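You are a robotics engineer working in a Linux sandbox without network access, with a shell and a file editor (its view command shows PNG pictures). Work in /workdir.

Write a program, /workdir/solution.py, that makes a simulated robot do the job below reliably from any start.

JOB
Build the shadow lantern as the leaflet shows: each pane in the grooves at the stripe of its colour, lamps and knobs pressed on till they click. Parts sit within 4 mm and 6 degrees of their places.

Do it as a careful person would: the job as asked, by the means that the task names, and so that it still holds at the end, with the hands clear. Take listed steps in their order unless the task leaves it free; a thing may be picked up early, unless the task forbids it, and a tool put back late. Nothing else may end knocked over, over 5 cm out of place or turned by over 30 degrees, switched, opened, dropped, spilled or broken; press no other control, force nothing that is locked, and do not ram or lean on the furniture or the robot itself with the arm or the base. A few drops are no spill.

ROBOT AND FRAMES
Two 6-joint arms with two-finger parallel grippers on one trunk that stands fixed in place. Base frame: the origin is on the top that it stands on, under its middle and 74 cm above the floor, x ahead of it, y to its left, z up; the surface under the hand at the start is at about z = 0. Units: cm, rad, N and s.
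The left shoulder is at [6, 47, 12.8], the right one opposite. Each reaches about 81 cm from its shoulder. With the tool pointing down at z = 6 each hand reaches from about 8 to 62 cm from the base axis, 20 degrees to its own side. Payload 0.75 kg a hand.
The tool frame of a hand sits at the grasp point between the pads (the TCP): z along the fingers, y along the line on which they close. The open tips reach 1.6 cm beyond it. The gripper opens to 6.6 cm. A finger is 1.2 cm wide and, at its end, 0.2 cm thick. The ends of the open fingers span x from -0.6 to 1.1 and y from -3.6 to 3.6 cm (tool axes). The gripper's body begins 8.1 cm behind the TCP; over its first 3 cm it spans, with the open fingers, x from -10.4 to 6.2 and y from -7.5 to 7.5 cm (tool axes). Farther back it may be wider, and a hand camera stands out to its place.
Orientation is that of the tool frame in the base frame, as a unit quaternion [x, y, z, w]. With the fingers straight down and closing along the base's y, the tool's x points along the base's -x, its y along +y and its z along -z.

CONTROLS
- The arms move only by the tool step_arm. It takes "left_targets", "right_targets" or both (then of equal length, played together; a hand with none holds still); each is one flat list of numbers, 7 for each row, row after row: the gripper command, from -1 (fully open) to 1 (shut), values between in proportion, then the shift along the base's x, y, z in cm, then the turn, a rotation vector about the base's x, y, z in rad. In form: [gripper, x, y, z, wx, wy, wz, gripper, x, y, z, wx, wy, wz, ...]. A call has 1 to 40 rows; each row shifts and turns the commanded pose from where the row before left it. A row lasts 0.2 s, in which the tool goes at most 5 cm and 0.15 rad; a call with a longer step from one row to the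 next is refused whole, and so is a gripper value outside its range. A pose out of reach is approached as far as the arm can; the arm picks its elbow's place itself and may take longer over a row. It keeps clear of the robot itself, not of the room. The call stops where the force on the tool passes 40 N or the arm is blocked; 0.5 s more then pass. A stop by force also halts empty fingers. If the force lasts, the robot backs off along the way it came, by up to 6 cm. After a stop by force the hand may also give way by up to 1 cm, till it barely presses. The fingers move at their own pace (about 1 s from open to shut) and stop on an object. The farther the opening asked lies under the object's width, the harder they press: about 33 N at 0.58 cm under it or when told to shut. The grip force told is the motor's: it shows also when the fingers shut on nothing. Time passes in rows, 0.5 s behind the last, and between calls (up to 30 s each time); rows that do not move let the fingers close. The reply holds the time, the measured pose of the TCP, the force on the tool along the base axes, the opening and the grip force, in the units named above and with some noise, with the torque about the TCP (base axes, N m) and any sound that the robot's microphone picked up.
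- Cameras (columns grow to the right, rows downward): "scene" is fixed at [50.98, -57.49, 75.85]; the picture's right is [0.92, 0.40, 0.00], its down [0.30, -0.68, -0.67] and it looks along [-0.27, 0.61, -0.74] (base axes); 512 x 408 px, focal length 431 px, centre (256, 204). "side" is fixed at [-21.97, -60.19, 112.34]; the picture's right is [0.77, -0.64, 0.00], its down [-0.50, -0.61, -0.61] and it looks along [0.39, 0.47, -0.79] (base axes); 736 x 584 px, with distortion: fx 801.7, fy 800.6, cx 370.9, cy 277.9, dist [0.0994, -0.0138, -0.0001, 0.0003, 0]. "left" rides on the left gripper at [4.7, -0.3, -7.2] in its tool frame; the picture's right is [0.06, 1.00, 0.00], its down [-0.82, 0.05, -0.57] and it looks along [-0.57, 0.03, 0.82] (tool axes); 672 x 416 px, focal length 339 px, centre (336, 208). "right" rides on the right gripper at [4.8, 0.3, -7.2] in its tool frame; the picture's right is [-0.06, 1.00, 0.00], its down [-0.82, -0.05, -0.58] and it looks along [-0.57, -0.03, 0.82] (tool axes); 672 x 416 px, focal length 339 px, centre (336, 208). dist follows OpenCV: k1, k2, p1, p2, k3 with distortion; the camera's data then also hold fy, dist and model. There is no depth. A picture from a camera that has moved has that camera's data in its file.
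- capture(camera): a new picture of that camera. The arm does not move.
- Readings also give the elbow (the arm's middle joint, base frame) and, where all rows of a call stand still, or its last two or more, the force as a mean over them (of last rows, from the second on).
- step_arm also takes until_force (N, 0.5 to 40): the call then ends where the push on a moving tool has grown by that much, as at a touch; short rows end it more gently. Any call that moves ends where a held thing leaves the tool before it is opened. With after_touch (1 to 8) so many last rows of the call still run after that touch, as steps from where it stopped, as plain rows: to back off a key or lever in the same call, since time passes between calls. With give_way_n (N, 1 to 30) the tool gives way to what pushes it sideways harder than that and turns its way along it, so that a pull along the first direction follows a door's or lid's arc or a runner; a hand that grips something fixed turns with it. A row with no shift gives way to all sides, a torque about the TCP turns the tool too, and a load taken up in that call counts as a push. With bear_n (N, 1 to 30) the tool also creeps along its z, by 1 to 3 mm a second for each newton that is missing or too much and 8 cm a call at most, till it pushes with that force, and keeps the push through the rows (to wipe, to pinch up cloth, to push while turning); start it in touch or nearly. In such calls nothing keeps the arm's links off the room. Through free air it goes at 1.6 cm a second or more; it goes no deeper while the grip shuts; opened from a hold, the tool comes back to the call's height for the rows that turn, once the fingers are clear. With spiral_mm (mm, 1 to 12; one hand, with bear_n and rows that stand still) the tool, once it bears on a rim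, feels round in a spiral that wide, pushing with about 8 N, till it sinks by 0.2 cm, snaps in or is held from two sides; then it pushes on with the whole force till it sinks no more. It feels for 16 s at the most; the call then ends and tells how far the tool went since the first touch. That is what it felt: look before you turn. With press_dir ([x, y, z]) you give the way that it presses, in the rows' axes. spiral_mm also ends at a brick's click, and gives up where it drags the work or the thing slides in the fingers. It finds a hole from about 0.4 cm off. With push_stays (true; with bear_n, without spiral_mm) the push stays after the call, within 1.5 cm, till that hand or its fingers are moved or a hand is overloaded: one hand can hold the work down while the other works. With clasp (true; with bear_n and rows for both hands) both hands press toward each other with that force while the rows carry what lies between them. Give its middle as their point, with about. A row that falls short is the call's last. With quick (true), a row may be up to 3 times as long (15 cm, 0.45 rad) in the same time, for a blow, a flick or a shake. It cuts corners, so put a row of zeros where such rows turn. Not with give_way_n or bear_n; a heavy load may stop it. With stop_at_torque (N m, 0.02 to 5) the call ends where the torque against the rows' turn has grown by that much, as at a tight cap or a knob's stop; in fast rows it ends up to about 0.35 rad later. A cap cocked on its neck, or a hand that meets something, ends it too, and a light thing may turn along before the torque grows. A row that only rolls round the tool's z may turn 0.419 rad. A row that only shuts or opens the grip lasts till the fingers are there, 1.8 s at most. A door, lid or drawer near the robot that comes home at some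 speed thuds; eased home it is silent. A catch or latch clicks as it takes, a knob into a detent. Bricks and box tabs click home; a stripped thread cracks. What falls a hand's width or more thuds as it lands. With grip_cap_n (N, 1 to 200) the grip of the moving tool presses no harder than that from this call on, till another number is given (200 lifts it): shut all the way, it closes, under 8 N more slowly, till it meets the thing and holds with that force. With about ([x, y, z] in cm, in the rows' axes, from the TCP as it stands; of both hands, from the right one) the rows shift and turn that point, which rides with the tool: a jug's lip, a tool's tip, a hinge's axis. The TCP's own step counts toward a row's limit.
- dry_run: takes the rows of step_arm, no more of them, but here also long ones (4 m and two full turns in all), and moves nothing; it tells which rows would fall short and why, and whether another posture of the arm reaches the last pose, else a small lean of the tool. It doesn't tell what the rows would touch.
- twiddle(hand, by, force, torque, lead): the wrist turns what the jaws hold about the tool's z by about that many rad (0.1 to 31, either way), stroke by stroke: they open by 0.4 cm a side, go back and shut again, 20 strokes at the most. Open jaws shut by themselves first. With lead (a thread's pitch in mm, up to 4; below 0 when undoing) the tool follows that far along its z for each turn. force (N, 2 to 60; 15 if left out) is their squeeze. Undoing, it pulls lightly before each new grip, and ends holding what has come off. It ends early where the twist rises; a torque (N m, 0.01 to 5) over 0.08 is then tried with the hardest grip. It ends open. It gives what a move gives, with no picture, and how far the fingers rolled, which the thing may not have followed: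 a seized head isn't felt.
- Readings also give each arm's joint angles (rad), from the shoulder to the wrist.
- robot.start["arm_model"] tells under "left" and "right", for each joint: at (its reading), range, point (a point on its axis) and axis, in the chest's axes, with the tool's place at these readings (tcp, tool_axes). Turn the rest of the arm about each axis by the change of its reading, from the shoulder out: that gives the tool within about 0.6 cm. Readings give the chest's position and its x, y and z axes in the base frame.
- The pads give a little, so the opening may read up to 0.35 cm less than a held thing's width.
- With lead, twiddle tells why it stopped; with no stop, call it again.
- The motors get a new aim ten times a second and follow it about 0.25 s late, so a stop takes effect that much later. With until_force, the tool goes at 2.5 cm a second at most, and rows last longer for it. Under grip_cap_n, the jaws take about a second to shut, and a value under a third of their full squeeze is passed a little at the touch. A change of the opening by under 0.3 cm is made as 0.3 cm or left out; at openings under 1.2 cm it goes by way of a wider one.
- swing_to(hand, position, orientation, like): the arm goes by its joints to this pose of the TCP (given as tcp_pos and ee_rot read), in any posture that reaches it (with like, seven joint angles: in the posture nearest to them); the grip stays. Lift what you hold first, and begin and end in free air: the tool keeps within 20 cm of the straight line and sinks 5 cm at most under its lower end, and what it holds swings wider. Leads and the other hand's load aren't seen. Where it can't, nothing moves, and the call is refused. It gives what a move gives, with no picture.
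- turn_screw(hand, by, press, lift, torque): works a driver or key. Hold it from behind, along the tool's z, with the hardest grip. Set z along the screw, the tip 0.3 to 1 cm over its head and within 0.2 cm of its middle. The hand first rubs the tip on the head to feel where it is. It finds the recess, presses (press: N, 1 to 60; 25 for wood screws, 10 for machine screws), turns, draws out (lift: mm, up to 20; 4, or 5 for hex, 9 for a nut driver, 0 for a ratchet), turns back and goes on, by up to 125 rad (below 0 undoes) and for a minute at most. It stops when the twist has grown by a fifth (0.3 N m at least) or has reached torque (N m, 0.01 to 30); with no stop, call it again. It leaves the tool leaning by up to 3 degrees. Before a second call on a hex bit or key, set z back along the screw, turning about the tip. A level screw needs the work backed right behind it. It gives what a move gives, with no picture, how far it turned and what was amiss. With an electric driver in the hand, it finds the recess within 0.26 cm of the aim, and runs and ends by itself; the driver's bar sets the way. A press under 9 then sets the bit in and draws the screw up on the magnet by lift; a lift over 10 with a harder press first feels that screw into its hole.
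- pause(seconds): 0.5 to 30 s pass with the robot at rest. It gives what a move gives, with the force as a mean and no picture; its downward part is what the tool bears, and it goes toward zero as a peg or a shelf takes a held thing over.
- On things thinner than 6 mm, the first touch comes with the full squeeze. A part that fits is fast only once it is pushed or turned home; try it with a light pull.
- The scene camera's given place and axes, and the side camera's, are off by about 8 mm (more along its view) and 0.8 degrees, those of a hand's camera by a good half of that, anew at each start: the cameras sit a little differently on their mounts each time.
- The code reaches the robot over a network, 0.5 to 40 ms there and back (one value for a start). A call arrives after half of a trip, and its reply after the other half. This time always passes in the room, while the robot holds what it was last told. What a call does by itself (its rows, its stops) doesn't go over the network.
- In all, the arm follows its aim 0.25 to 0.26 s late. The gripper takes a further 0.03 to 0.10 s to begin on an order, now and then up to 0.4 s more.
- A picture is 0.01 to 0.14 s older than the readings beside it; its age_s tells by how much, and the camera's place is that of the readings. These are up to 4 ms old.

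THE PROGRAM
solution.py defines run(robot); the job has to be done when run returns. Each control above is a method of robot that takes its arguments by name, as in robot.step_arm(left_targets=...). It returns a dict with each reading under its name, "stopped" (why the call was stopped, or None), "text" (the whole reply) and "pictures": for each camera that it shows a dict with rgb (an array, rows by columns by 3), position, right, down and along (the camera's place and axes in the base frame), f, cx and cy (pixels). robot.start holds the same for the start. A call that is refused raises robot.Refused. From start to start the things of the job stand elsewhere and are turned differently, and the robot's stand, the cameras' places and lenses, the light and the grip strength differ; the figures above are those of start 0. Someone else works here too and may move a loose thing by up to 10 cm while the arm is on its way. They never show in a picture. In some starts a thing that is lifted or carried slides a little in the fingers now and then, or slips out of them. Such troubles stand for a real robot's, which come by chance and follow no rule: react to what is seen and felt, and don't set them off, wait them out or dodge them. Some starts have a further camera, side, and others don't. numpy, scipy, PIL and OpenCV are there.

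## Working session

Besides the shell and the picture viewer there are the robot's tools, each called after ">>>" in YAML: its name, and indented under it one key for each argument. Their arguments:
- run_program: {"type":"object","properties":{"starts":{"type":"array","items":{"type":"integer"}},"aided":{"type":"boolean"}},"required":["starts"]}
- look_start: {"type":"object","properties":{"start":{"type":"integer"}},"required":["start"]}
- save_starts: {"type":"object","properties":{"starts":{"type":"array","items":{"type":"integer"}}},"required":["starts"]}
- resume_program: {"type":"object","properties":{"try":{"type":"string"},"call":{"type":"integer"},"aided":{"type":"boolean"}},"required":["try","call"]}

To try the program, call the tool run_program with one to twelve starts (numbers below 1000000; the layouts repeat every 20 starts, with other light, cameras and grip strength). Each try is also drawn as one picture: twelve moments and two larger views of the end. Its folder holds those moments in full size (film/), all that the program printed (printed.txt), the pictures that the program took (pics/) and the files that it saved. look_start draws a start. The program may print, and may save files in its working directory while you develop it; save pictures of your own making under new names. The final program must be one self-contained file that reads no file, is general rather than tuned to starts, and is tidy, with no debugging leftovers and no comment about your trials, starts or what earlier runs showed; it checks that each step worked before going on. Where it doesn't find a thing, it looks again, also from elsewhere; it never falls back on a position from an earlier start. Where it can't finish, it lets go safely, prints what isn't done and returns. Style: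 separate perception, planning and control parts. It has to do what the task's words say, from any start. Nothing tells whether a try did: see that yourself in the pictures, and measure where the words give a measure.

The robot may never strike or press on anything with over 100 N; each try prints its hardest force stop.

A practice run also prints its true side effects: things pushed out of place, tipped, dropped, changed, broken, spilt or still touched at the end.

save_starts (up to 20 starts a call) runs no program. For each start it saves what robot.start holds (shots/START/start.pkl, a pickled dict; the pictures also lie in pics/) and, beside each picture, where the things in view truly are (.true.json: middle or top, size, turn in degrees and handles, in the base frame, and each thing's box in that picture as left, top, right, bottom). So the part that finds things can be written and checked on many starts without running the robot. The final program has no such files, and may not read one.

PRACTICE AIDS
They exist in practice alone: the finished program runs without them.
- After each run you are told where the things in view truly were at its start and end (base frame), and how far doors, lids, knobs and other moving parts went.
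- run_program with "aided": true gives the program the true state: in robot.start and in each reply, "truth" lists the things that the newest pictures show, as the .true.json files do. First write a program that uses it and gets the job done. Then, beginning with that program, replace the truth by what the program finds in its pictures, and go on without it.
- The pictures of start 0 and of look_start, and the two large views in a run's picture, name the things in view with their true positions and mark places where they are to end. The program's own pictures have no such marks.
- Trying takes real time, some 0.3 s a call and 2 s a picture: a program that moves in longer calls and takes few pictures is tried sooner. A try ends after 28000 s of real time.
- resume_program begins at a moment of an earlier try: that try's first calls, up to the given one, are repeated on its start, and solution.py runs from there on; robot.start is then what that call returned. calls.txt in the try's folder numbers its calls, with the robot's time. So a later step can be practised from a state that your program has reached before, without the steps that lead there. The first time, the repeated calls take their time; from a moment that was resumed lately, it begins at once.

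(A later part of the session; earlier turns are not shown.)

```bash
cd /workdir; sed -n 640,830p runs/054_start1020/calls.txt | cut -c1-150; ls runs/054_start1020/pics | tail -5
```

```text
640 1268.0 s capture
641 1277.4 s step_arm
642 1279.7 s step_arm
643 1279.8 s capture
644 1282.4 s step_arm
645 1283.7 s step_arm
646 1285.0 s step_arm
647 1286.4 s step_arm
648 1287.7 s step_arm
649 1288.8 s step_arm
650 1290.1 s step_arm
651 1291.5 s step_arm
652 1292.8 s step_arm
653 1294.3 s step_arm
654 1295.8 s step_arm
655 1297.3 s step_arm
656 1298.9 s step_arm
657 1300.4 s step_arm
658 1301.9 s step_arm
659 1303.4 s step_arm
660 1304.9 s step_arm
661 1306.5 s step_arm
662 1308.8 s step_arm
663 1315.0 s step_arm
664 1319.1 s step_arm
665 1319.8 s step_arm
666 1322.8 s step_arm
667 1322.8 s capture
668 1326.9 s step_arm
669 1326.9 s capture
670 1327.2 s capture
671 1333.1 s step_arm
672 1333.1 s capture
673 1334.8 s step_arm
674 1334.8 s capture
675 1338.7 s step_arm
676 1338.7 s capture
677 1340.9 s step_arm
678 1342.4 s step_arm
679 1346.0 s step_arm
680 1350.8 s step_arm
681 1351.5 s step_arm
682 1354.2 s step_arm
683 1354.2 s capture
684 1358.3 s step_arm
685 1358.3 s capture
686 1358.4 s capture
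687 1365.0 s step_arm
688 1365.0 s capture
689 1366.7 s step_arm
690 1368.6 s step_arm
691 1373.2 s step_arm
692 1373.9 s step_arm
693 1376.7 s step_arm
694 1376.7 s capture
695 1380.8 s step_arm
696 1380.8 s capture
697 1387.3 s step_arm
698 1388.8 s step_arm
699 1389.9 s step_arm
700 1391.2 s step_arm
701 1392.4 s step_arm
702 1393.7 s step_arm
703 1395.0 s step_arm
704 1396.3 s step_arm
705 1397.6 s step_arm
706 1398.8 s step_arm
707 1400.1 s step_arm
708 1401.2 s step_arm
709 1402.5 s step_arm
710 1404.0 s step_arm
711 1405.2 s step_arm
712 1407.3 s step_arm
713 1409.4 s step_arm
714 1414.3 s step_arm
715 1414.4 s capture
716 1419.8 s step_arm
717 1419.8 s capture
718 1427.8 s step_arm
719 1427.8 s capture
720 1431.7 s step_arm
721 1431.7 s capture
722 1433.7 s step_arm
723 1433.7 s capture
724 1435.7 s step_arm
725 1435.7 s capture
726 1442.6 s step_arm
727 1442.6 s capture
728 1445.2 s step_arm
729 1445.2 s capture
730 1447.2 s step_arm
731 1447.2 s capture
732 1460.7 s step_arm
733 1460.8 s capture
734 1466.5 s step_arm
735 1466.5 s capture
736 1470.7 s step_arm
737 1472.1 s step_arm
738 1479.6 s step_arm
739 1480.5 s step_arm
740 1480.5 s capture
741 1482.1 s step_arm
742 1482.8 s step_arm
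743 1482.8 s capture
744 1485.2 s step_arm
745 1487.3 s step_arm
746 1488.4 s step_arm
747 1490.8 s step_arm
748 1490.8 s capture
749 1499.6 s step_arm
750 1499.7 s capture
751 1501.1 s step_arm
752 1501.1 s capture
753 1505.9 s step_arm
754 1505.9 s capture
755 1514.2 s step_arm
756 1514.2 s capture
757 1519.3 s step_arm
758 1519.3 s capture
759 1521.5 s step_arm
760 1523.6 s step_arm
761 1525.0 s step_arm
762 1526.1 s step_arm
763 1527.4 s step_arm
764 1528.7 s step_arm
765 1530.2 s step_arm
766 1531.8 s step_arm
767 1533.3 s step_arm
768 1534.8 s step_arm
769 1536.3 s step_arm
770 1537.8 s step_arm
771 1538.9 s step_arm
772 1541.1 s step_arm
773 1543.2 s step_arm
774 1543.2 s capture
775 1543.2 s capture
776 1551.2 s step_arm
777 1556.2 s step_arm
778 1557.1 s step_arm
779 1557.1 s capture
780 1559.7 s step_arm
781 1561.9 s step_arm
782 1563.0 s step_arm
783 1565.3 s step_arm
784 1565.3 s capture
785 1572.5 s step_arm
786 1572.5 s capture
787 1574.2 s step_arm
788 1574.2 s capture
789 1576.4 s step_arm
790 1576.4 s capture
791 1585.6 s step_arm
792 1586.3 s step_arm
793 1586.3 s capture
794 1595.5 s step_arm
795 1596.4 s step_arm
796 1596.5 s capture
797 1598.7 s step_arm
798 1600.9 s step_arm
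799 1602.8 s step_arm
800 1604.1 s step_arm
801 1605.2 s step_arm
802 1606.5 s step_arm
803 1607.9 s step_arm
804 1609.4 s step_arm
805 1610.9 s step_arm
806 1612.4 s step_arm
807 1613.9 s step_arm
808 1615.0 s step_arm
809 1617.2 s step_arm
810 1619.3 s step_arm
811 1619.3 s capture
812 1619.3 s capture
813 1626.4 s step_arm
814 1631.8 s step_arm
815 1632.7 s step_arm
816 1632.7 s capture
817 1635.1 s step_arm
818 1637.3 s step_arm
819 1638.2 s step_arm
820 1640.5 s step_arm
821 1640.5 s capture
822 1647.6 s step_arm
823 1647.6 s capture
824 1649.4 s step_arm
825 1649.4 s capture
826 1653.1 s step_arm
827 1653.1 s capture
828 1654.7 s step_arm
829 1656.7 s step_arm
830 1658.0 s step_arm
991_right.png
994_left.json
994_left.png
996_left.json
996_left.png
```

```bash
cd /workdir; cat dev/util.py dev/harness.py dev/build.py dev/x_exp.py dev/xlib.py; cat src/j_survey.py src/i_drive.py
```

```text
import sys,glob,json,pickle,re,os
import numpy as np, cv2
np.set_printoptions(linewidth=200,suppress=True,precision=3)
sys.path[:0]=['/workdir/dev','/workdir']
from mont import mont
from zoom import zoom
def load_src(g,upto='z'):
    for f in sorted(glob.glob('/workdir/src/*.py')):
        if os.path.basename(f)[0]<=upto: exec(compile(open(f).read(),f,'exec'),g)
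def picfile(f):
    j=json.load(open(f[:-4]+'.json')); j['rgb']=cv2.imread(f)[...,::-1]; return j
def camT(p):
    R=np.array([p['right'],p['down'],p['along']]).T; u,_,v=np.linalg.svd(R); T=np.eye(4); T[:3,:3]=u@v; T[:3,3]=p['position']; return T
def sub(f,a,b,n=1):
    s=open(f).read(); assert a in s,(f,a); open(f,'w').write(s.replace(a,b) if n==0 else s.replace(a,b,n))
def overlay(shot,fit,s=2,box=None,gamma=.7,hull=False):
    im=cv2.resize(shot.rgb[...,::-1].astype(np.uint8),None,fx=s,fy=s,interpolation=cv2.INTER_CUBIC); im=(255*(im/255.)**gamma).astype(np.uint8)
    for c in (fit.contours if hasattr(fit,'contours') else fit):
        if c.shot is not shot: continue
        T=shot.placed[c.item]; px=shot.pixels(c.points@T[:3,:3].T+T[:3,3])
        for u,h in zip(px,c.hits()):
            cv2.circle(im,(int((u[0]+.5)*s*8-4),int((u[1]+.5)*s*8-4)),7,(0,255,0) if h>.3 else (255,0,255),-1,cv2.LINE_AA,3)
    if box is not None: im=im[max(0,int(box[1]*s)):int(box[3]*s),max(0,int(box[0]*s)):int(box[2]*s)]
    return im
class Replay:
    """serves a logged try: exact=True call by call, else the readings just before each next picture"""
    Refused=Exception
    def __init__(s,run,exact=False,first=0):
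        s.dir=glob.glob(f'/workdir/runs/{run}')[0]; s.start,s.log=pickle.load(open(s.dir+'/log.pkl','rb')); s.k=first; s.exact=exact
        s.files=sorted(f for f in glob.glob(s.dir+'/pics/*.png') if not os.path.basename(f).startswith('000_')); s.files.sort(key=lambda f:int(os.path.basename(f).split('_')[0]))
        caps=[i for i,e in enumerate(s.log) if e[1]=='capture']; s.file=dict(zip(caps,s.files[len(s.files)-len(caps):])); s.truth=s.start.get('truth')
    def nextcap(s):
        while s.log[s.k][1]!='capture': s.k+=1
    def step_arm(s,**kw):
        if s.exact: s.k+=1; return s.log[s.k-1][3]
        j=s.k
        while j<len(s.log) and s.log[j][1]!='capture': j+=1
        while s.log[j-1][1]=='capture': j-=1
        return s.log[j-1][3]
    def capture(s,camera):
        s.nextcap(); rep=s.log[s.k][3]; assert camera in rep['pictures'],('camera differs',s.k)
        p=dict(rep['pictures'][camera]); p['rgb']=cv2.imread(s.file[s.k])[...,::-1]; s.k+=1; s.lastfile=s.file[s.k-1]
        return dict(rep,pictures={camera:p})
def load_all(g):
    load_src(g); exec(compile(open('/workdir/dev/harness.py').read(),'harness','exec'),g)
def plot(panels,out='v/a.png',cols=3,W=440,H=340):
    """panels: list of (title,[(x,y,line),...])"""
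    ims=[]; C=[(0,0,220),(220,0,0),(0,150,0),(0,150,220),(200,0,200),(0,0,0),(150,150,0)]
    for title,series in panels:
        im=np.full((H,W,3),255,np.uint8); X=np.concatenate([np.ravel(s[0]) for s in series]); Y=np.concatenate([np.ravel(s[1]) for s in series])
        lo=np.array([X.min(),Y.min()],float); hi=np.array([X.max(),Y.max()],float); m=(hi-lo)*.04+1e-9; lo-=m; hi+=m
        f=lambda x,y:(int(40+(x-lo[0])/(hi[0]-lo[0])*(W-45)),int(H-20-(y-lo[1])/(hi[1]-lo[1])*(H-35)))
        for k in (0,1):
            st=10**np.floor(np.log10((hi[k]-lo[k])/2.5)); st*=1 if (hi[k]-lo[k])/st<10 else 2 if (hi[k]-lo[k])/st<18 else 5
            for v in np.arange(np.ceil(lo[k]/st),hi[k]/st)*st:
                a,b=(f(v,lo[1]),f(v,hi[1])) if k==0 else (f(lo[0],v),f(hi[0],v)); cv2.line(im,a,b,(225,225,225))
                cv2.putText(im,'%g'%round(v,6),(a[0]-10,H-5) if k==0 else (0,a[1]+4),0,.38,(0,0,0))
        for s,c in zip(series,C*9):
            P=[f(x,y) for x,y in zip(np.ravel(s[0]),np.ravel(s[1]))]
            for p in P: cv2.circle(im,p,2,c,-1)
            if len(s)>2 and s[2]:
                for p,q in zip(P,P[1:]): cv2.line(im,p,q,c,1,cv2.LINE_AA)
        cv2.putText(im,title,(45,12),0,.45,(0,0,0)); ims.append(im)
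    mont(ims,out,cols)
def fused(rep,h,g):
    T=g['read_pose'](rep,h); j=np.delete(rep[h+'_joint angles'],2)*((-1,1,1,-1,1,-1) if h=='left' else 1); F=g['forward'](h,j); J=g['jacobian'](h,j,F[:3,3])
    w=np.array([100]*3+[1000]*3); r=np.r_[T[:3,3]-F[:3,3],g['rotvec'](T[:3,:3]@F[:3,:3].T)]
    A=J*w[:,None]; return j+np.linalg.solve(A.T@A+np.eye(6)/.00055**2,A.T@(r*w))
def between(f,a,b,new):
    s=open(f).read(); i=s.index(a); j=s.index(b,i) if b else len(s); open(f,'w').write(s[:i]+new+s[j:])
SRC={c:(glob.glob(f'/workdir/src/{c}_*.py') or [None])[0] for c in 'abcdefghijkl'}
# ---- development harness (appended to the program for practice runs only)
import pickle as _pk, time as _time, traceback as _tb, sys as _sys, io as _io, os as _os
np.set_printoptions(linewidth=200, suppress=True, precision=3)
class Logged:
    def __init__(s, robot):
        s.r=robot; s.start=robot.start; s.Refused=robot.Refused; s.log=[]; s.n=0; s.first=0; s.clock=0; s.truth={}; s.note(robot.start)
    def note(s,rep):
        for t in rep.get('truth') or []: pass
        if rep.get('truth'): s.truth=rep['truth']
    def __getattr__(s,name):
        f=getattr(s.r,name)
        def call(**kw):
            rep=f(**kw); s.n+=1; s.note(rep); s.last=rep; s.clock=rep.get('clock',s.clock)
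            r=dict(rep); r['pictures']={c:{k:v for k,v in p.items() if k!='rgb'} for c,p in (rep.get('pictures') or {}).items()}
            s.log.append((s.n,name,kw,r)); return rep
        return call
    def save(s):
        st=dict(s.start); st['pictures']={c:{k:v for k,v in p.items() if k!='rgb'} for c,p in (st.get('pictures') or {}).items()}
        _pk.dump((st,s.log),open('log.pkl','wb'))
def _consts():
    return {n:v for n,v in globals().items() if isinstance(v,(Kind,Stand,Shape,type)) and not n.startswith('_')}
def dump_state(obj,robot,name):
    ids={id(v):n for n,v in _consts().items() if not isinstance(v,type) or v.__module__==Kind.__module__}
    class P(_pk.Pickler):
        def persistent_id(s,o):
            return 'robot' if o is robot else ids.get(id(o))
    with open(name,'wb') as f: P(f).dump(obj)
def load_state(name,robot):
    class U(_pk.Unpickler):
        def persistent_load(s,n): return robot if n=='robot' else globals().get(n,Builder)
    return U(open(name,'rb')).load()
_ROBOT=[]
def CALLS(): return _ROBOT[0].n if _ROBOT else 0
def extra(rep):
    import re
    return [l for l in rep['text'].split('\n') if not re.match(r'(left|right)(_| joints allow)|clock|chest|stops so far',l)]
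def tr(robot,name,at=None):
    c=[t for t in robot.truth if name in t['name']]
    if at is not None: c=sorted(c,key=lambda t:np.linalg.norm(np.array(t['centre'])-at))[:1]
    return [(t['centre'],t['foot_top_z'],t['yaw'],t['tilt']) for t in c]
def experiment(body):
    def run(robot):
        robot=Logged(robot); _ROBOT[:]=[robot]; t=_time.time(); so=_sys.stdout; _sys.stdout=open('out.txt','w',buffering=1)
        try: body(robot)
        except Exception: print(_tb.format_exc())
        _sys.stdout=so; print('time',_time.time()-t); robot.save()
    return run
def mark(job,plan,what):
    robot=job.scene.robot; part=plan.part; n=robot.n+robot.first
    print('  ==',what,'call',n,'clock',robot.clock,'true',tr(robot,part.kind.name.split()[-1],part.middle),'mine',part.middle,'base',[b[::2] for b in tr(robot,'base')],job.scene.base.T[:3,3],'drag',(1e3*job.drives[plan.arm].drag).round())
    dump_state((job,plan),robot,f's{n}.pkl')
def resumed(robot,run,call):
    robot.first=call; r=load_state(f'/workdir/runs/{run}/s{call}.pkl',robot); r[0].__class__=Builder; return r
def remaining(job):
    sc=job.scene
    return [(k,s) for k,s in job.agenda() if not any(t.kind is k and np.linalg.norm((t.on_parent-s)[:3,3])<1.5 for t in sc.on(sc.base))]
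import sys,glob
s=''.join(open(f).read() for f in sorted(glob.glob('/workdir/src/*.py')))
for x in sys.argv[1:]: s+='\n\n'+open(f'/workdir/dev/{x}.py').read()
open('/workdir/solution.py','w').write(s); compile(s,'solution.py','exec'); print(len(s.splitlines()),'lines')
@experiment
def run(robot):
    print(_os.getcwd()); Builder(robot).build()
import numpy as np, pickle, time
from scipy.spatial.transform import Rotation as Rot
DOWN=np.array([[-1.,0,0],[0,1,0],[0,0,-1]])
def rz(d): return Rot.from_euler('z',d,degrees=True).as_matrix()
def ry(d): return Rot.from_euler('y',d,degrees=True).as_matrix()
def rx(d): return Rot.from_euler('x',d,degrees=True).as_matrix()
class X:
    def __init__(s,robot):
        s.r=robot; s.last=robot.start; s.log=[]; s.g={'left':-1,'right':-1}
        s.cmd={h:s.pose(h) for h in('left','right')}
    def pose(s,h):
        return np.array(s.last[h+'_tcp_pos'],float),Rot.from_quat(s.last[h+'_ee_rot']).as_matrix()
    def rec(s,tag,rep):
        s.log.append((tag,rep,{h:(s.cmd[h][0].copy(),s.cmd[h][1].copy()) for h in s.cmd}))
    def go(s,h,p,R=None,g=None,v=4.0,w=0.14,hold=0,tag='',**kw):
        p0,R0=s.cmd[h]; p=np.array(p,float); R=R0 if R is None else R
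        if g is not None: s.g[h]=g
        rv=Rot.from_matrix(R@R0.T).as_rotvec()
        n=int(max(1,np.ceil(np.linalg.norm(p-p0)/v),np.ceil(np.linalg.norm(rv)/w)))
        rows=[s.g[h],*((p-p0)/n),*(rv/n)]*n+[s.g[h],0,0,0,0,0,0]*hold
        t=time.time()
        s.last=s.r.step_arm(**{h+'_targets':[float(x) for x in rows]},**kw)
        s.cmd[h]=(p,R)
        q,Q=s.pose(h)
        print(tag,h,'cmd',p.round(2),'err',(q-p).round(2),np.degrees(Rot.from_matrix(Q@R.T).as_rotvec()).round(2),'F',s.last[h+'_ft_force'],'gap',s.last[h+'_finger_gap'],'stop',s.last['stopped'],'pics',list(s.last.get('pictures',{})),'t',s.last['clock'])
        s.rec('go'+tag,s.last)
        return s.last
    def cap(s,c,tag=''):
        r=s.r.capture(camera=c); s.rec('cap'+tag,r); return r
    def save(s,n='log.pkl'): pickle.dump(s.log,open(n,'wb'))
SH={'left':np.array([6,47,12.8]),'right':np.array([6,-47,12.8])}
def toolR(az,tilt):
    """tool leaning outward by tilt toward azimuth az; camera on the near side"""
    return rz(az)@ry(-tilt)@DOWN
def reach(h,p,R): return np.linalg.norm(np.array(p)-20*R[:,2]-SH[h])
def lookpose(target,az,tilt,dist,ang=25):
    R=toolR(az,tilt); a=np.radians(ang)
    c=np.array(target)-dist*(R@np.array([-np.sin(a),0,np.cos(a)]))
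    return c-R@np.array([4.75,0,-7.2]),R
_go=X.go
def go2(s,h,p,R=None,**kw):
    R=s.cmd[h][1] if R is None else R
    d=reach(h,p,R)
    if d>60: print('SKIP unreachable',h,p,d); return None
    r=_go(s,h,p,R,**kw)
    extra=[l for l in r['text'].split('\n') if ':' not in l or 'reach' in l or 'sound' in l or 'stop' in l]
    if extra: print('   ',extra)
    return r
X.go=go2


# ======================================================================================
# Control 2: looking around
# ======================================================================================

# Viewpoints as (swing, tilt, distance); the swing is outward for positive values.
BASE_VIEWS = [(0, 5, 34), (50, 22, 37), (-35, 8, 34), (80, 5, 33), (0, 25, 38), (25, 12, 35)]
TRAY_VIEWS = {  # each with its target
    "right": [((20, -24, 2), 20, 5, 32), ((16, -32, 2), 30, 0, 32), ((30, -32, 2), -45, 10, 33),
              ((35, -22, 4), 45, 10, 32), ((26, -22, 2), -50, 10, 33)],
    "left": [((22, 26, 2), 0, 5, 32), ((16, 32, 2), 30, 0, 32), ((18, 24, 2), -60, 0, 35),
             ((24, 16, 2), 45, 10, 33), ((37, 20, 4), 45, 15, 34), ((34, 18, 3), -30, 10, 33)]}
CLOSE_VIEWS = [(25, 15, 27), (-25, 15, 27), (0, 30, 32), (50, 30, 32)]
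REST_VIEWS = [(0, 28, 43), (20, 25, 43), (0, 20, 45), (40, 20, 45)]
PARKED = np.array([0.3, -0.7, 2.0, 0, 1.3, 0])
STANDS = (PANE_RACK, POST_RACK, SPINDLE_BLOCK)
LOOSE = {DRUM: 1, FRAME: 1, WHEEL: 1, LAMP: 2, KNOB: 4}


class Surveyor:
    """Moves the cameras about to find the base and the parts."""

    def __init__(self, robot):
        self.scene = Scene(robot)
        arms = list(self.scene.arms.values())
        self.drives = {arm: Drive(robot, arm, arms) for arm in arms}

    def try_going(self, arm, q):
        """Takes an arm to a posture if there is a free way; says whether there was one."""
        path = Space(self.scene, arm).route(q)
        if path and np.abs(q - arm.q).max() > 0.01:
            arm.trail += [arm.q, *path[:-1]]
            self.drives[arm].follow(path)
        if not path: print("  no way", arm.hand, arm.q, q)  # DBG
        return bool(path)

    def go(self, arm, q):
        if not self.try_going(arm, q):
            raise Setback(f"the {arm.hand} arm has no free way")

    def face(self, arm, target, views):
        """Brings the camera to the first of these viewpoints that is free; says whether there was one."""
        space, outward = Space(self.scene, arm), -np.sign(SHOULDERS[arm.hand][1])
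        for swing, tilt, distance in views:
            q = viewpoint(arm, np.array(target, float), outward * swing, tilt, distance)
            if q is not None and space.clearance(q) >= ROOM and self.try_going(arm, q):
                return True
        return False

    def site(self):
        base = self.scene.base
        return base.middle if base else np.append(np.mean(AREAS["base"], 1), DECK)

    def rest(self, arm):
        """Draws an arm back to its own side, from where it overlooks the base."""
        if not self.face(arm, self.site(), REST_VIEWS):
            raise Setback(f"the {arm.hand} arm cannot draw back")

    def park(self, arm):
        """Draws an arm so far out that the other one can work on its side."""
        self.go(arm, PARKED * (np.sign(-SHOULDERS[arm.hand][1]), 1, 1, 1, 1, 1))

    def sight(self, arms, thing):
        """Looks for a thing, with what it stands on or bears, about where it was; gives the sighting."""
        scene, root = self.scene, thing.parent or thing
        group = [root] + scene.on(root)
        scene.belief.loosen(root.pose, spread(0.15, 0.03, 0.2, 0.6))
        for member in group[1:] if root is not scene.base else ():
            scene.belief.loosen(member.pose, spread(0.03, 0.02, 0.4, 0.4))
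        method = partial(search_with_jumps, {thing.pose: SLIP, root.pose: SHOVE})
        found = scene.study([scene.photograph(arm) for arm in arms], group, method)
        print("  spot", *[arm.hand for arm in arms], thing.kind.name, [np.round(v, 2).tolist() for v in found.values()], thing.middle)  # DBG
        if thing is root:
            return pooled(found.values())
        sighting = found.pop(thing)
        borne_out = convincing(found.values()) if root is scene.base else not refuting(found.values())
        return sighting if borne_out else (0.0, 0)

    def inspect(self, arms, thing, *sightings):
        """Looks for a thing at its known place from one side after another, till all sightings together are sure."""
        bar = (CLEAR, 55) if thing.loose else (SEEN, 30)
        for arm, view in itertools.product(arms, CLOSE_VIEWS):
            if not convincing(sightings, *bar) and self.face(arm, thing.middle, [view]):
                sightings += (self.sight([arm], thing),)
        return convincing(sightings, *bar)

    def nearer_first(self, thing):
        return sorted(self.drives, key=lambda arm: np.linalg.norm(thing.middle - SHOULDERS[arm.hand]))

    def overlook(self, arm, places):
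        """Shots of these places from high up, each from two sides."""
        return [self.scene.photograph(arm) for swing, tilt in ((25, 8), (-25, 18)) for place in places
                if self.face(arm, place, [(swing, tilt, 35), (0, tilt + 10, 40), (2 * swing, 0, 33)])]

    def seek(self, thing, arms):
        """Searches ever wider around its last place for a thing that is no longer there."""
        scene, place = self.scene, thing.middle * (1, 1, 0)
        scene.surveyed = False
        try:
            for reach, arm in itertools.product((12, 20), arms):
                way = reach * heading(bearing(arm, place))
                shots = self.overlook(arm, [place + share * way for share in (-0.6, 0, 0.6)])
                found = any(scene.relocate(thing, double, shots + self.overlook(arm, [double.middle]))
                            for double in scene.guesses(thing, shots, reach)[:3])
                self.rest(arm)
                if found:
                    return True
            return False
        finally:
            scene.surveyed = True

    def calibrate(self, arm):
        """Learns the arm's errors from the base and the fingers as its camera sees them."""
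        scene, sightings, method = self.scene, 0, partial(search_from, arm.mount, MOUNT_DEPTHS)
        for view in BASE_VIEWS:
            if sightings < 3 and self.face(arm, self.site(), [view]):
                shots = [scene.photograph(arm)]
                found = scene.study(shots, [arm], method)  # DBG
                print(arm.hand, "fingers", np.round(found[arm], 2), twist_between(arm.nominal_mount, arm.mount.T))  # DBG
                if found[arm][0] >= SEEN:  # ALT if scene.study(shots, [arm], method)[arm][0] >= SEEN:
                    method = Fit
                if scene.base is None:
                    sightings += scene.find_base(shots) is not None
                else:
                    found = scene.study(shots, [scene.base], search)[scene.base]
                    print(arm.hand, "base", np.round(found, 2))  # DBG
                    sightings += found[0] >= SEEN
        if sightings < 2:
            raise Setback(f"the {arm.hand} camera does not find the base")

    def missing(self, arm):
        kinds = [thing.kind for thing in self.scene.things]
        lacking = {kind: count - kinds.count(kind) for kind, count in {**dict.fromkeys(STANDS, 1), **LOOSE}.items()}
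        return {kind: count for kind, count in lacking.items() if kind.hand == arm.hand and count > 0}

    def scan(self, arm):
        """Looks over the arm's side, again from elsewhere while something is missing."""
        scene, shots, area = self.scene, [], AREAS[arm.hand]
        for turn in (0, 30, -25):
            if not self.missing(arm):
                break
            shots = shots[-6:] + [scene.photograph(arm) for target, swing, tilt, distance in TRAY_VIEWS[arm.hand]
                                  if self.face(arm, target, [(swing + turn, tilt, distance), (turn, 5, distance + 2)])]
            for kind, count in self.missing(arm).items():
                if kind in STANDS:
                    scene.find_stand(kind, shots, area)
                else:
                    scene.find(kind, shots, scene.before_leaflet(area), count)

    def survey(self):
        scene = self.scene
        for hand in ("right", "left"):
            arm = scene.arms[hand]
            self.rest(scene.other(arm))
            self.calibrate(arm)
            self.scan(arm)
        scene.surveyed = True


# ======================================================================================
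# Control 1: moving soft, sticky joints
# ======================================================================================

class Setback(Exception):
    """A step did not go as planned; it may be tried again."""


def eased(count):
    return (1 - np.cos(np.pi * np.arange(1, count + 1) / count)) / 2


class Drive:
    """Commands one arm. A joint rests at its command less a sag and less a drag against its last motion."""

    SAG = np.array([0, -11, -7, 0, -1, 0]) * 1e-3
    DRAG = np.array([2.5, 10, 7, 3.5, 3, 3.5]) * 1e-3
    SCATTER = np.array([1.5, 2, 2.5, 2.5, 3, 3]) * 1e-3
    DRIFT = np.array([0.006, 0.018, 0.012, 0.008, 0.01, 0.01])   # of the sag, with the arm's travel
    STIFFNESS = np.array([100, 265, 290, 55, 110, 20]) * 100.0   # N cm / rad
    CROOK = np.array([0, -0.24, 0.4, 0, 0, 0])  # a straight elbow bends the right way only if the hand folds with it

    def __init__(self, robot, arm, arms):
        self.robot, self.arm, self.arms, self.hand = robot, arm, arms, arm.hand
        self.sag, self.drag = self.SAG.copy(), self.DRAG.copy()
        self.doubt = np.tile(np.diag([0.006, 0.003]) ** 2, (6, 1, 1))
        self.aim, self.adrift = forward(self.hand, arm.q + self.sag), True
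        self.grip, self.sounds, self.lesson = -1.0, [], None

    def send(self, commands):
        """Plays joint commands, one for each row."""
        for first in range(0, len(commands), 40):
            rows, aims = [], [self.aim] + [forward(self.hand, c) for c in commands[first:first + 40]]
            for a, b in zip(aims, aims[1:]):
                rows += [self.grip, *(b[:3, 3] - a[:3, 3]), *rotvec(b[:3, :3] @ a[:3, :3].T)]
            self._step(rows)
            self.aim = aims[-1]

    def _step(self, rows, **options):
        self._call(self.robot.step_arm, **{self.hand + "_targets": [float(x) for x in rows]}, **options)

    def _call(self, control, **arguments):
        try:
            reply = control(**arguments)
        except self.robot.Refused as refusal:
            raise Setback(f"a move of the {self.hand} arm was refused ({refusal})") from refusal
        for arm in self.arms:
            arm.read(reply)
        self.sounds += [line for line in reply["text"].splitlines() if line.startswith("heard")]
        if extra(reply): print("      text", extra(reply))  # DBG
        if reply["stopped"] or "out of reach" in reply["text"]:
            self.aim, self.adrift = forward(self.hand, self.arm.q), True
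            raise Setback(f"the {self.hand} arm was stopped ({reply['stopped'] or 'out of reach'})")

    def _anchor(self):
        """Rows only add to the robot's own aim, so where that is not known, it is set outright to where the arm is."""
        self.adrift, aim = False, forward(self.hand, self.arm.q + self.sag)
        self._call(self.robot.swing_to, hand=self.hand, position=aim[:3, 3].tolist(),
                   orientation=Rotation.from_matrix(aim[:3, :3]).as_quat().tolist(), like=list(self.arm.angles))
        self.aim = aim

    def _play(self, legs, free, slack=True):
        """Plays legs of postures. A free move touches nothing; with slack it ends with the joints unloaded."""
        start = last = self.arm.q
        commands, ways = [], np.zeros(6)
        for leg in legs:
            steps = np.diff([last, *leg], axis=0)
            for posture, step in zip(leg, steps):
                ways = np.where(np.abs(steps).sum(0) > 0.0015, np.sign(step), ways)
                commands.append(posture + self.sag + self.drag * ways)
            last = leg[-1]
        self.send(commands + commands[-1:] + [last + self.sag] * slack)
        self.lesson = last - self.arm.q, ways, np.abs(last - start).max()
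        if free and not self.adrift:
            self.learn()

    def learn(self):
        """A Kalman update of each joint's sag and drag by how far the last move fell short."""
        shortfall, ways, travel = self.lesson
        self.doubt[:, 0, 0] += (0.0009 + self.DRIFT * travel) ** 2
        self.doubt[:, 1, 1] += (0.0002 + 0.001 * travel) ** 2
        slope = np.c_[np.ones(6), ways]
        link = np.einsum("jab,jb->ja", self.doubt, slope)
        gain = link / ((link * slope).sum(1) + self.SCATTER ** 2 + (self.drag * (ways == 0)) ** 2)[:, None]
        self.sag += gain[:, 0] * shortfall
        self.drag = np.clip(self.drag + gain[:, 1] * shortfall, 0.001, 0.018)
        self.doubt -= gain[:, :, None] * link[:, None]

    def follow(self, path, pace=3.5):
        """Goes from posture to posture through free air, at most pace cm a row."""
        if self.adrift:
            self._anchor()
        if self.arm.q[2] < STRAIGHT + 0.08:
            path = [self.arm.q + self.CROOK, *path]
        self._play([a + eased(int(1.5 * stride(self.hand, a, b) / pace) + 2)[:, None] * (b - a)
                    for a, b in zip([self.arm.q, *path], path)], True)

    def line(self, *poses, pace=1.0, free=True, slack=True):
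        """Takes the tool straight from pose to pose."""
        legs = []
        for a, b in zip([self.arm.pose(), *poses], poses):
            twist = twist_between(a, b)
            count = int(1.5 * max(np.linalg.norm(twist[:3]), 20 * np.linalg.norm(twist[3:])) / pace) + 2
            legs.append([self.arm.joints_for(nudged(a, twist * share), LEEWAY) for share in eased(count)])
            if any(q is None for q in legs[-1]):
                raise Setback(f"a straight move is beyond the {self.hand} arm's reach")
        self._play(legs, free, slack)

    def push(self, posture, point, force):
        """Bears down at a point on the tool, with each joint commanded just so far that it keeps the posture."""
        torques = -force * jacobian(self.hand, posture, point)[2]
        self._ramp(posture + self.sag + torques / self.STIFFNESS)

    def relax(self):
        self._ramp(self.arm.q + self.sag)

    def _ramp(self, command):
        start = backward(self.hand, self.aim)
        self.send([*(start + eased(4)[:, None] * (command - start)), command])

    def fingers(self, gap, squeeze=200):
        self.grip = float(np.clip(1 - 2 * gap / OPEN, -1, 1))
        self._step([self.grip, 0, 0, 0, 0, 0, 0], grip_cap_n=squeeze)
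```

```bash
cd /workdir; ls runs/054_start1020/pics | grep png | sort -n | awk -F_ '$1>=630' | tr '\n' ' '; cat mont.py zoom.py; cat runs/054_start1020/pics/643_*.json | head -c 900
```

```text
648_left.png 649_right.png 657_left.png 659_right.png 661_right.png 663_right.png 672_left.png 673_right.png 680_right.png 682_left.png 683_right.png 685_left.png 687_left.png 690_right.png 693_right.png 696_right.png 721_right.png 723_left.png 724_right.png 726_left.png 728_left.png 730_right.png 737_right.png 739_left.png 740_right.png 742_left.png 748_right.png 750_left.png 770_left.png 772_left.png 774_left.png 776_left.png 778_left.png 780_left.png 782_left.png 784_left.png 786_left.png 788_left.png 790_left.png 796_left.png 799_left.png 804_right.png 806_left.png 808_left.png 810_right.png 812_right.png 814_right.png 830_left.png 831_right.png 836_left.png 841_right.png 843_left.png 845_left.png 847_right.png 850_right.png 853_right.png 868_left.png 869_right.png 873_left.png 879_right.png 881_left.png 883_left.png 885_right.png 904_left.png 905_right.png 909_left.png 911_left.png 913_left.png 915_left.png 922_right.png 925_left.png 927_left.png 929_left.png 931_left.png 933_left.png 935_left.png 937_left.png 939_left.png 941_left.png 943_left.png 945_left.png 949_left.png 966_right.png 969_left.png 971_left.png 975_left.png 991_right.png 994_left.png 996_left.png 1000_left.png 1017_right.png 1020_left.png 1022_left.png 1026_left.png 1028_left.png 1030_left.png 1034_left.png 1050_right.png 1054_left.png 1056_left.png 1060_left.png 1062_left.png 1064_left.png 1068_left.png import sys,cv2,numpy as np
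def mont(files,out,cols,scale=1.0,crop=None):
    ims=[]
    for f in files:
        im=cv2.imread(f) if isinstance(f,str) else f
        if crop: im=im[crop[1]:crop[3],crop[0]:crop[2]]
        if scale!=1: im=cv2.resize(im,None,fx=scale,fy=scale,interpolation=cv2.INTER_CUBIC if scale>1 else cv2.INTER_AREA)
        im=im.copy()
        if isinstance(f,str): cv2.putText(im,f[-28:],(3,12),0,0.4,(0,255,0),1)
        ims.append(im)
    h=max(i.shape[0] for i in ims);w=max(i.shape[1] for i in ims)
    rows=(len(ims)+cols-1)//cols
    M=np.zeros((rows*h,cols*w,3),np.uint8)
    for k,i in enumerate(ims):
        M[k//cols*h:k//cols*h+i.shape[0],k%cols*w:k%cols*w+i.shape[1]]=i
    cv2.imwrite(out,M)
if __name__=='__main__':
    mont(sys.argv[4:],sys.argv[1],int(sys.argv[2]),float(sys.argv[3]))
import sys,cv2,numpy as np
from mont import mont
def zoom(f,box,s=3,gamma=1.0,grid=0):
    im=cv2.imread(f) if isinstance(f,str) else f
    x0,y0,x1,y1=box
    im=cv2.resize(im[y0:y1,x0:x1],None,fx=s,fy=s,interpolation=cv2.INTER_CUBIC)
    im=(255*(im/255.)**gamma).astype(np.uint8)
    if grid:
        for x in range((x0//grid+1)*grid,x1,grid):
            X=int((x-x0+.5)*s); cv2.line(im,(X,0),(X,6),(0,255,0)); cv2.putText(im,str(x),(X-10,16),0,.35,(0,255,0))
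        for y in range((y0//grid+1)*grid,y1,grid):
            Y=int((y-y0+.5)*s); cv2.line(im,(0,Y),(6,Y),(0,255,0)); cv2.putText(im,str(y),(8,Y+4),0,.35,(0,255,0))
    return imcat: 'runs/054_start1020/pics/643_*.json': No such file or directory
```

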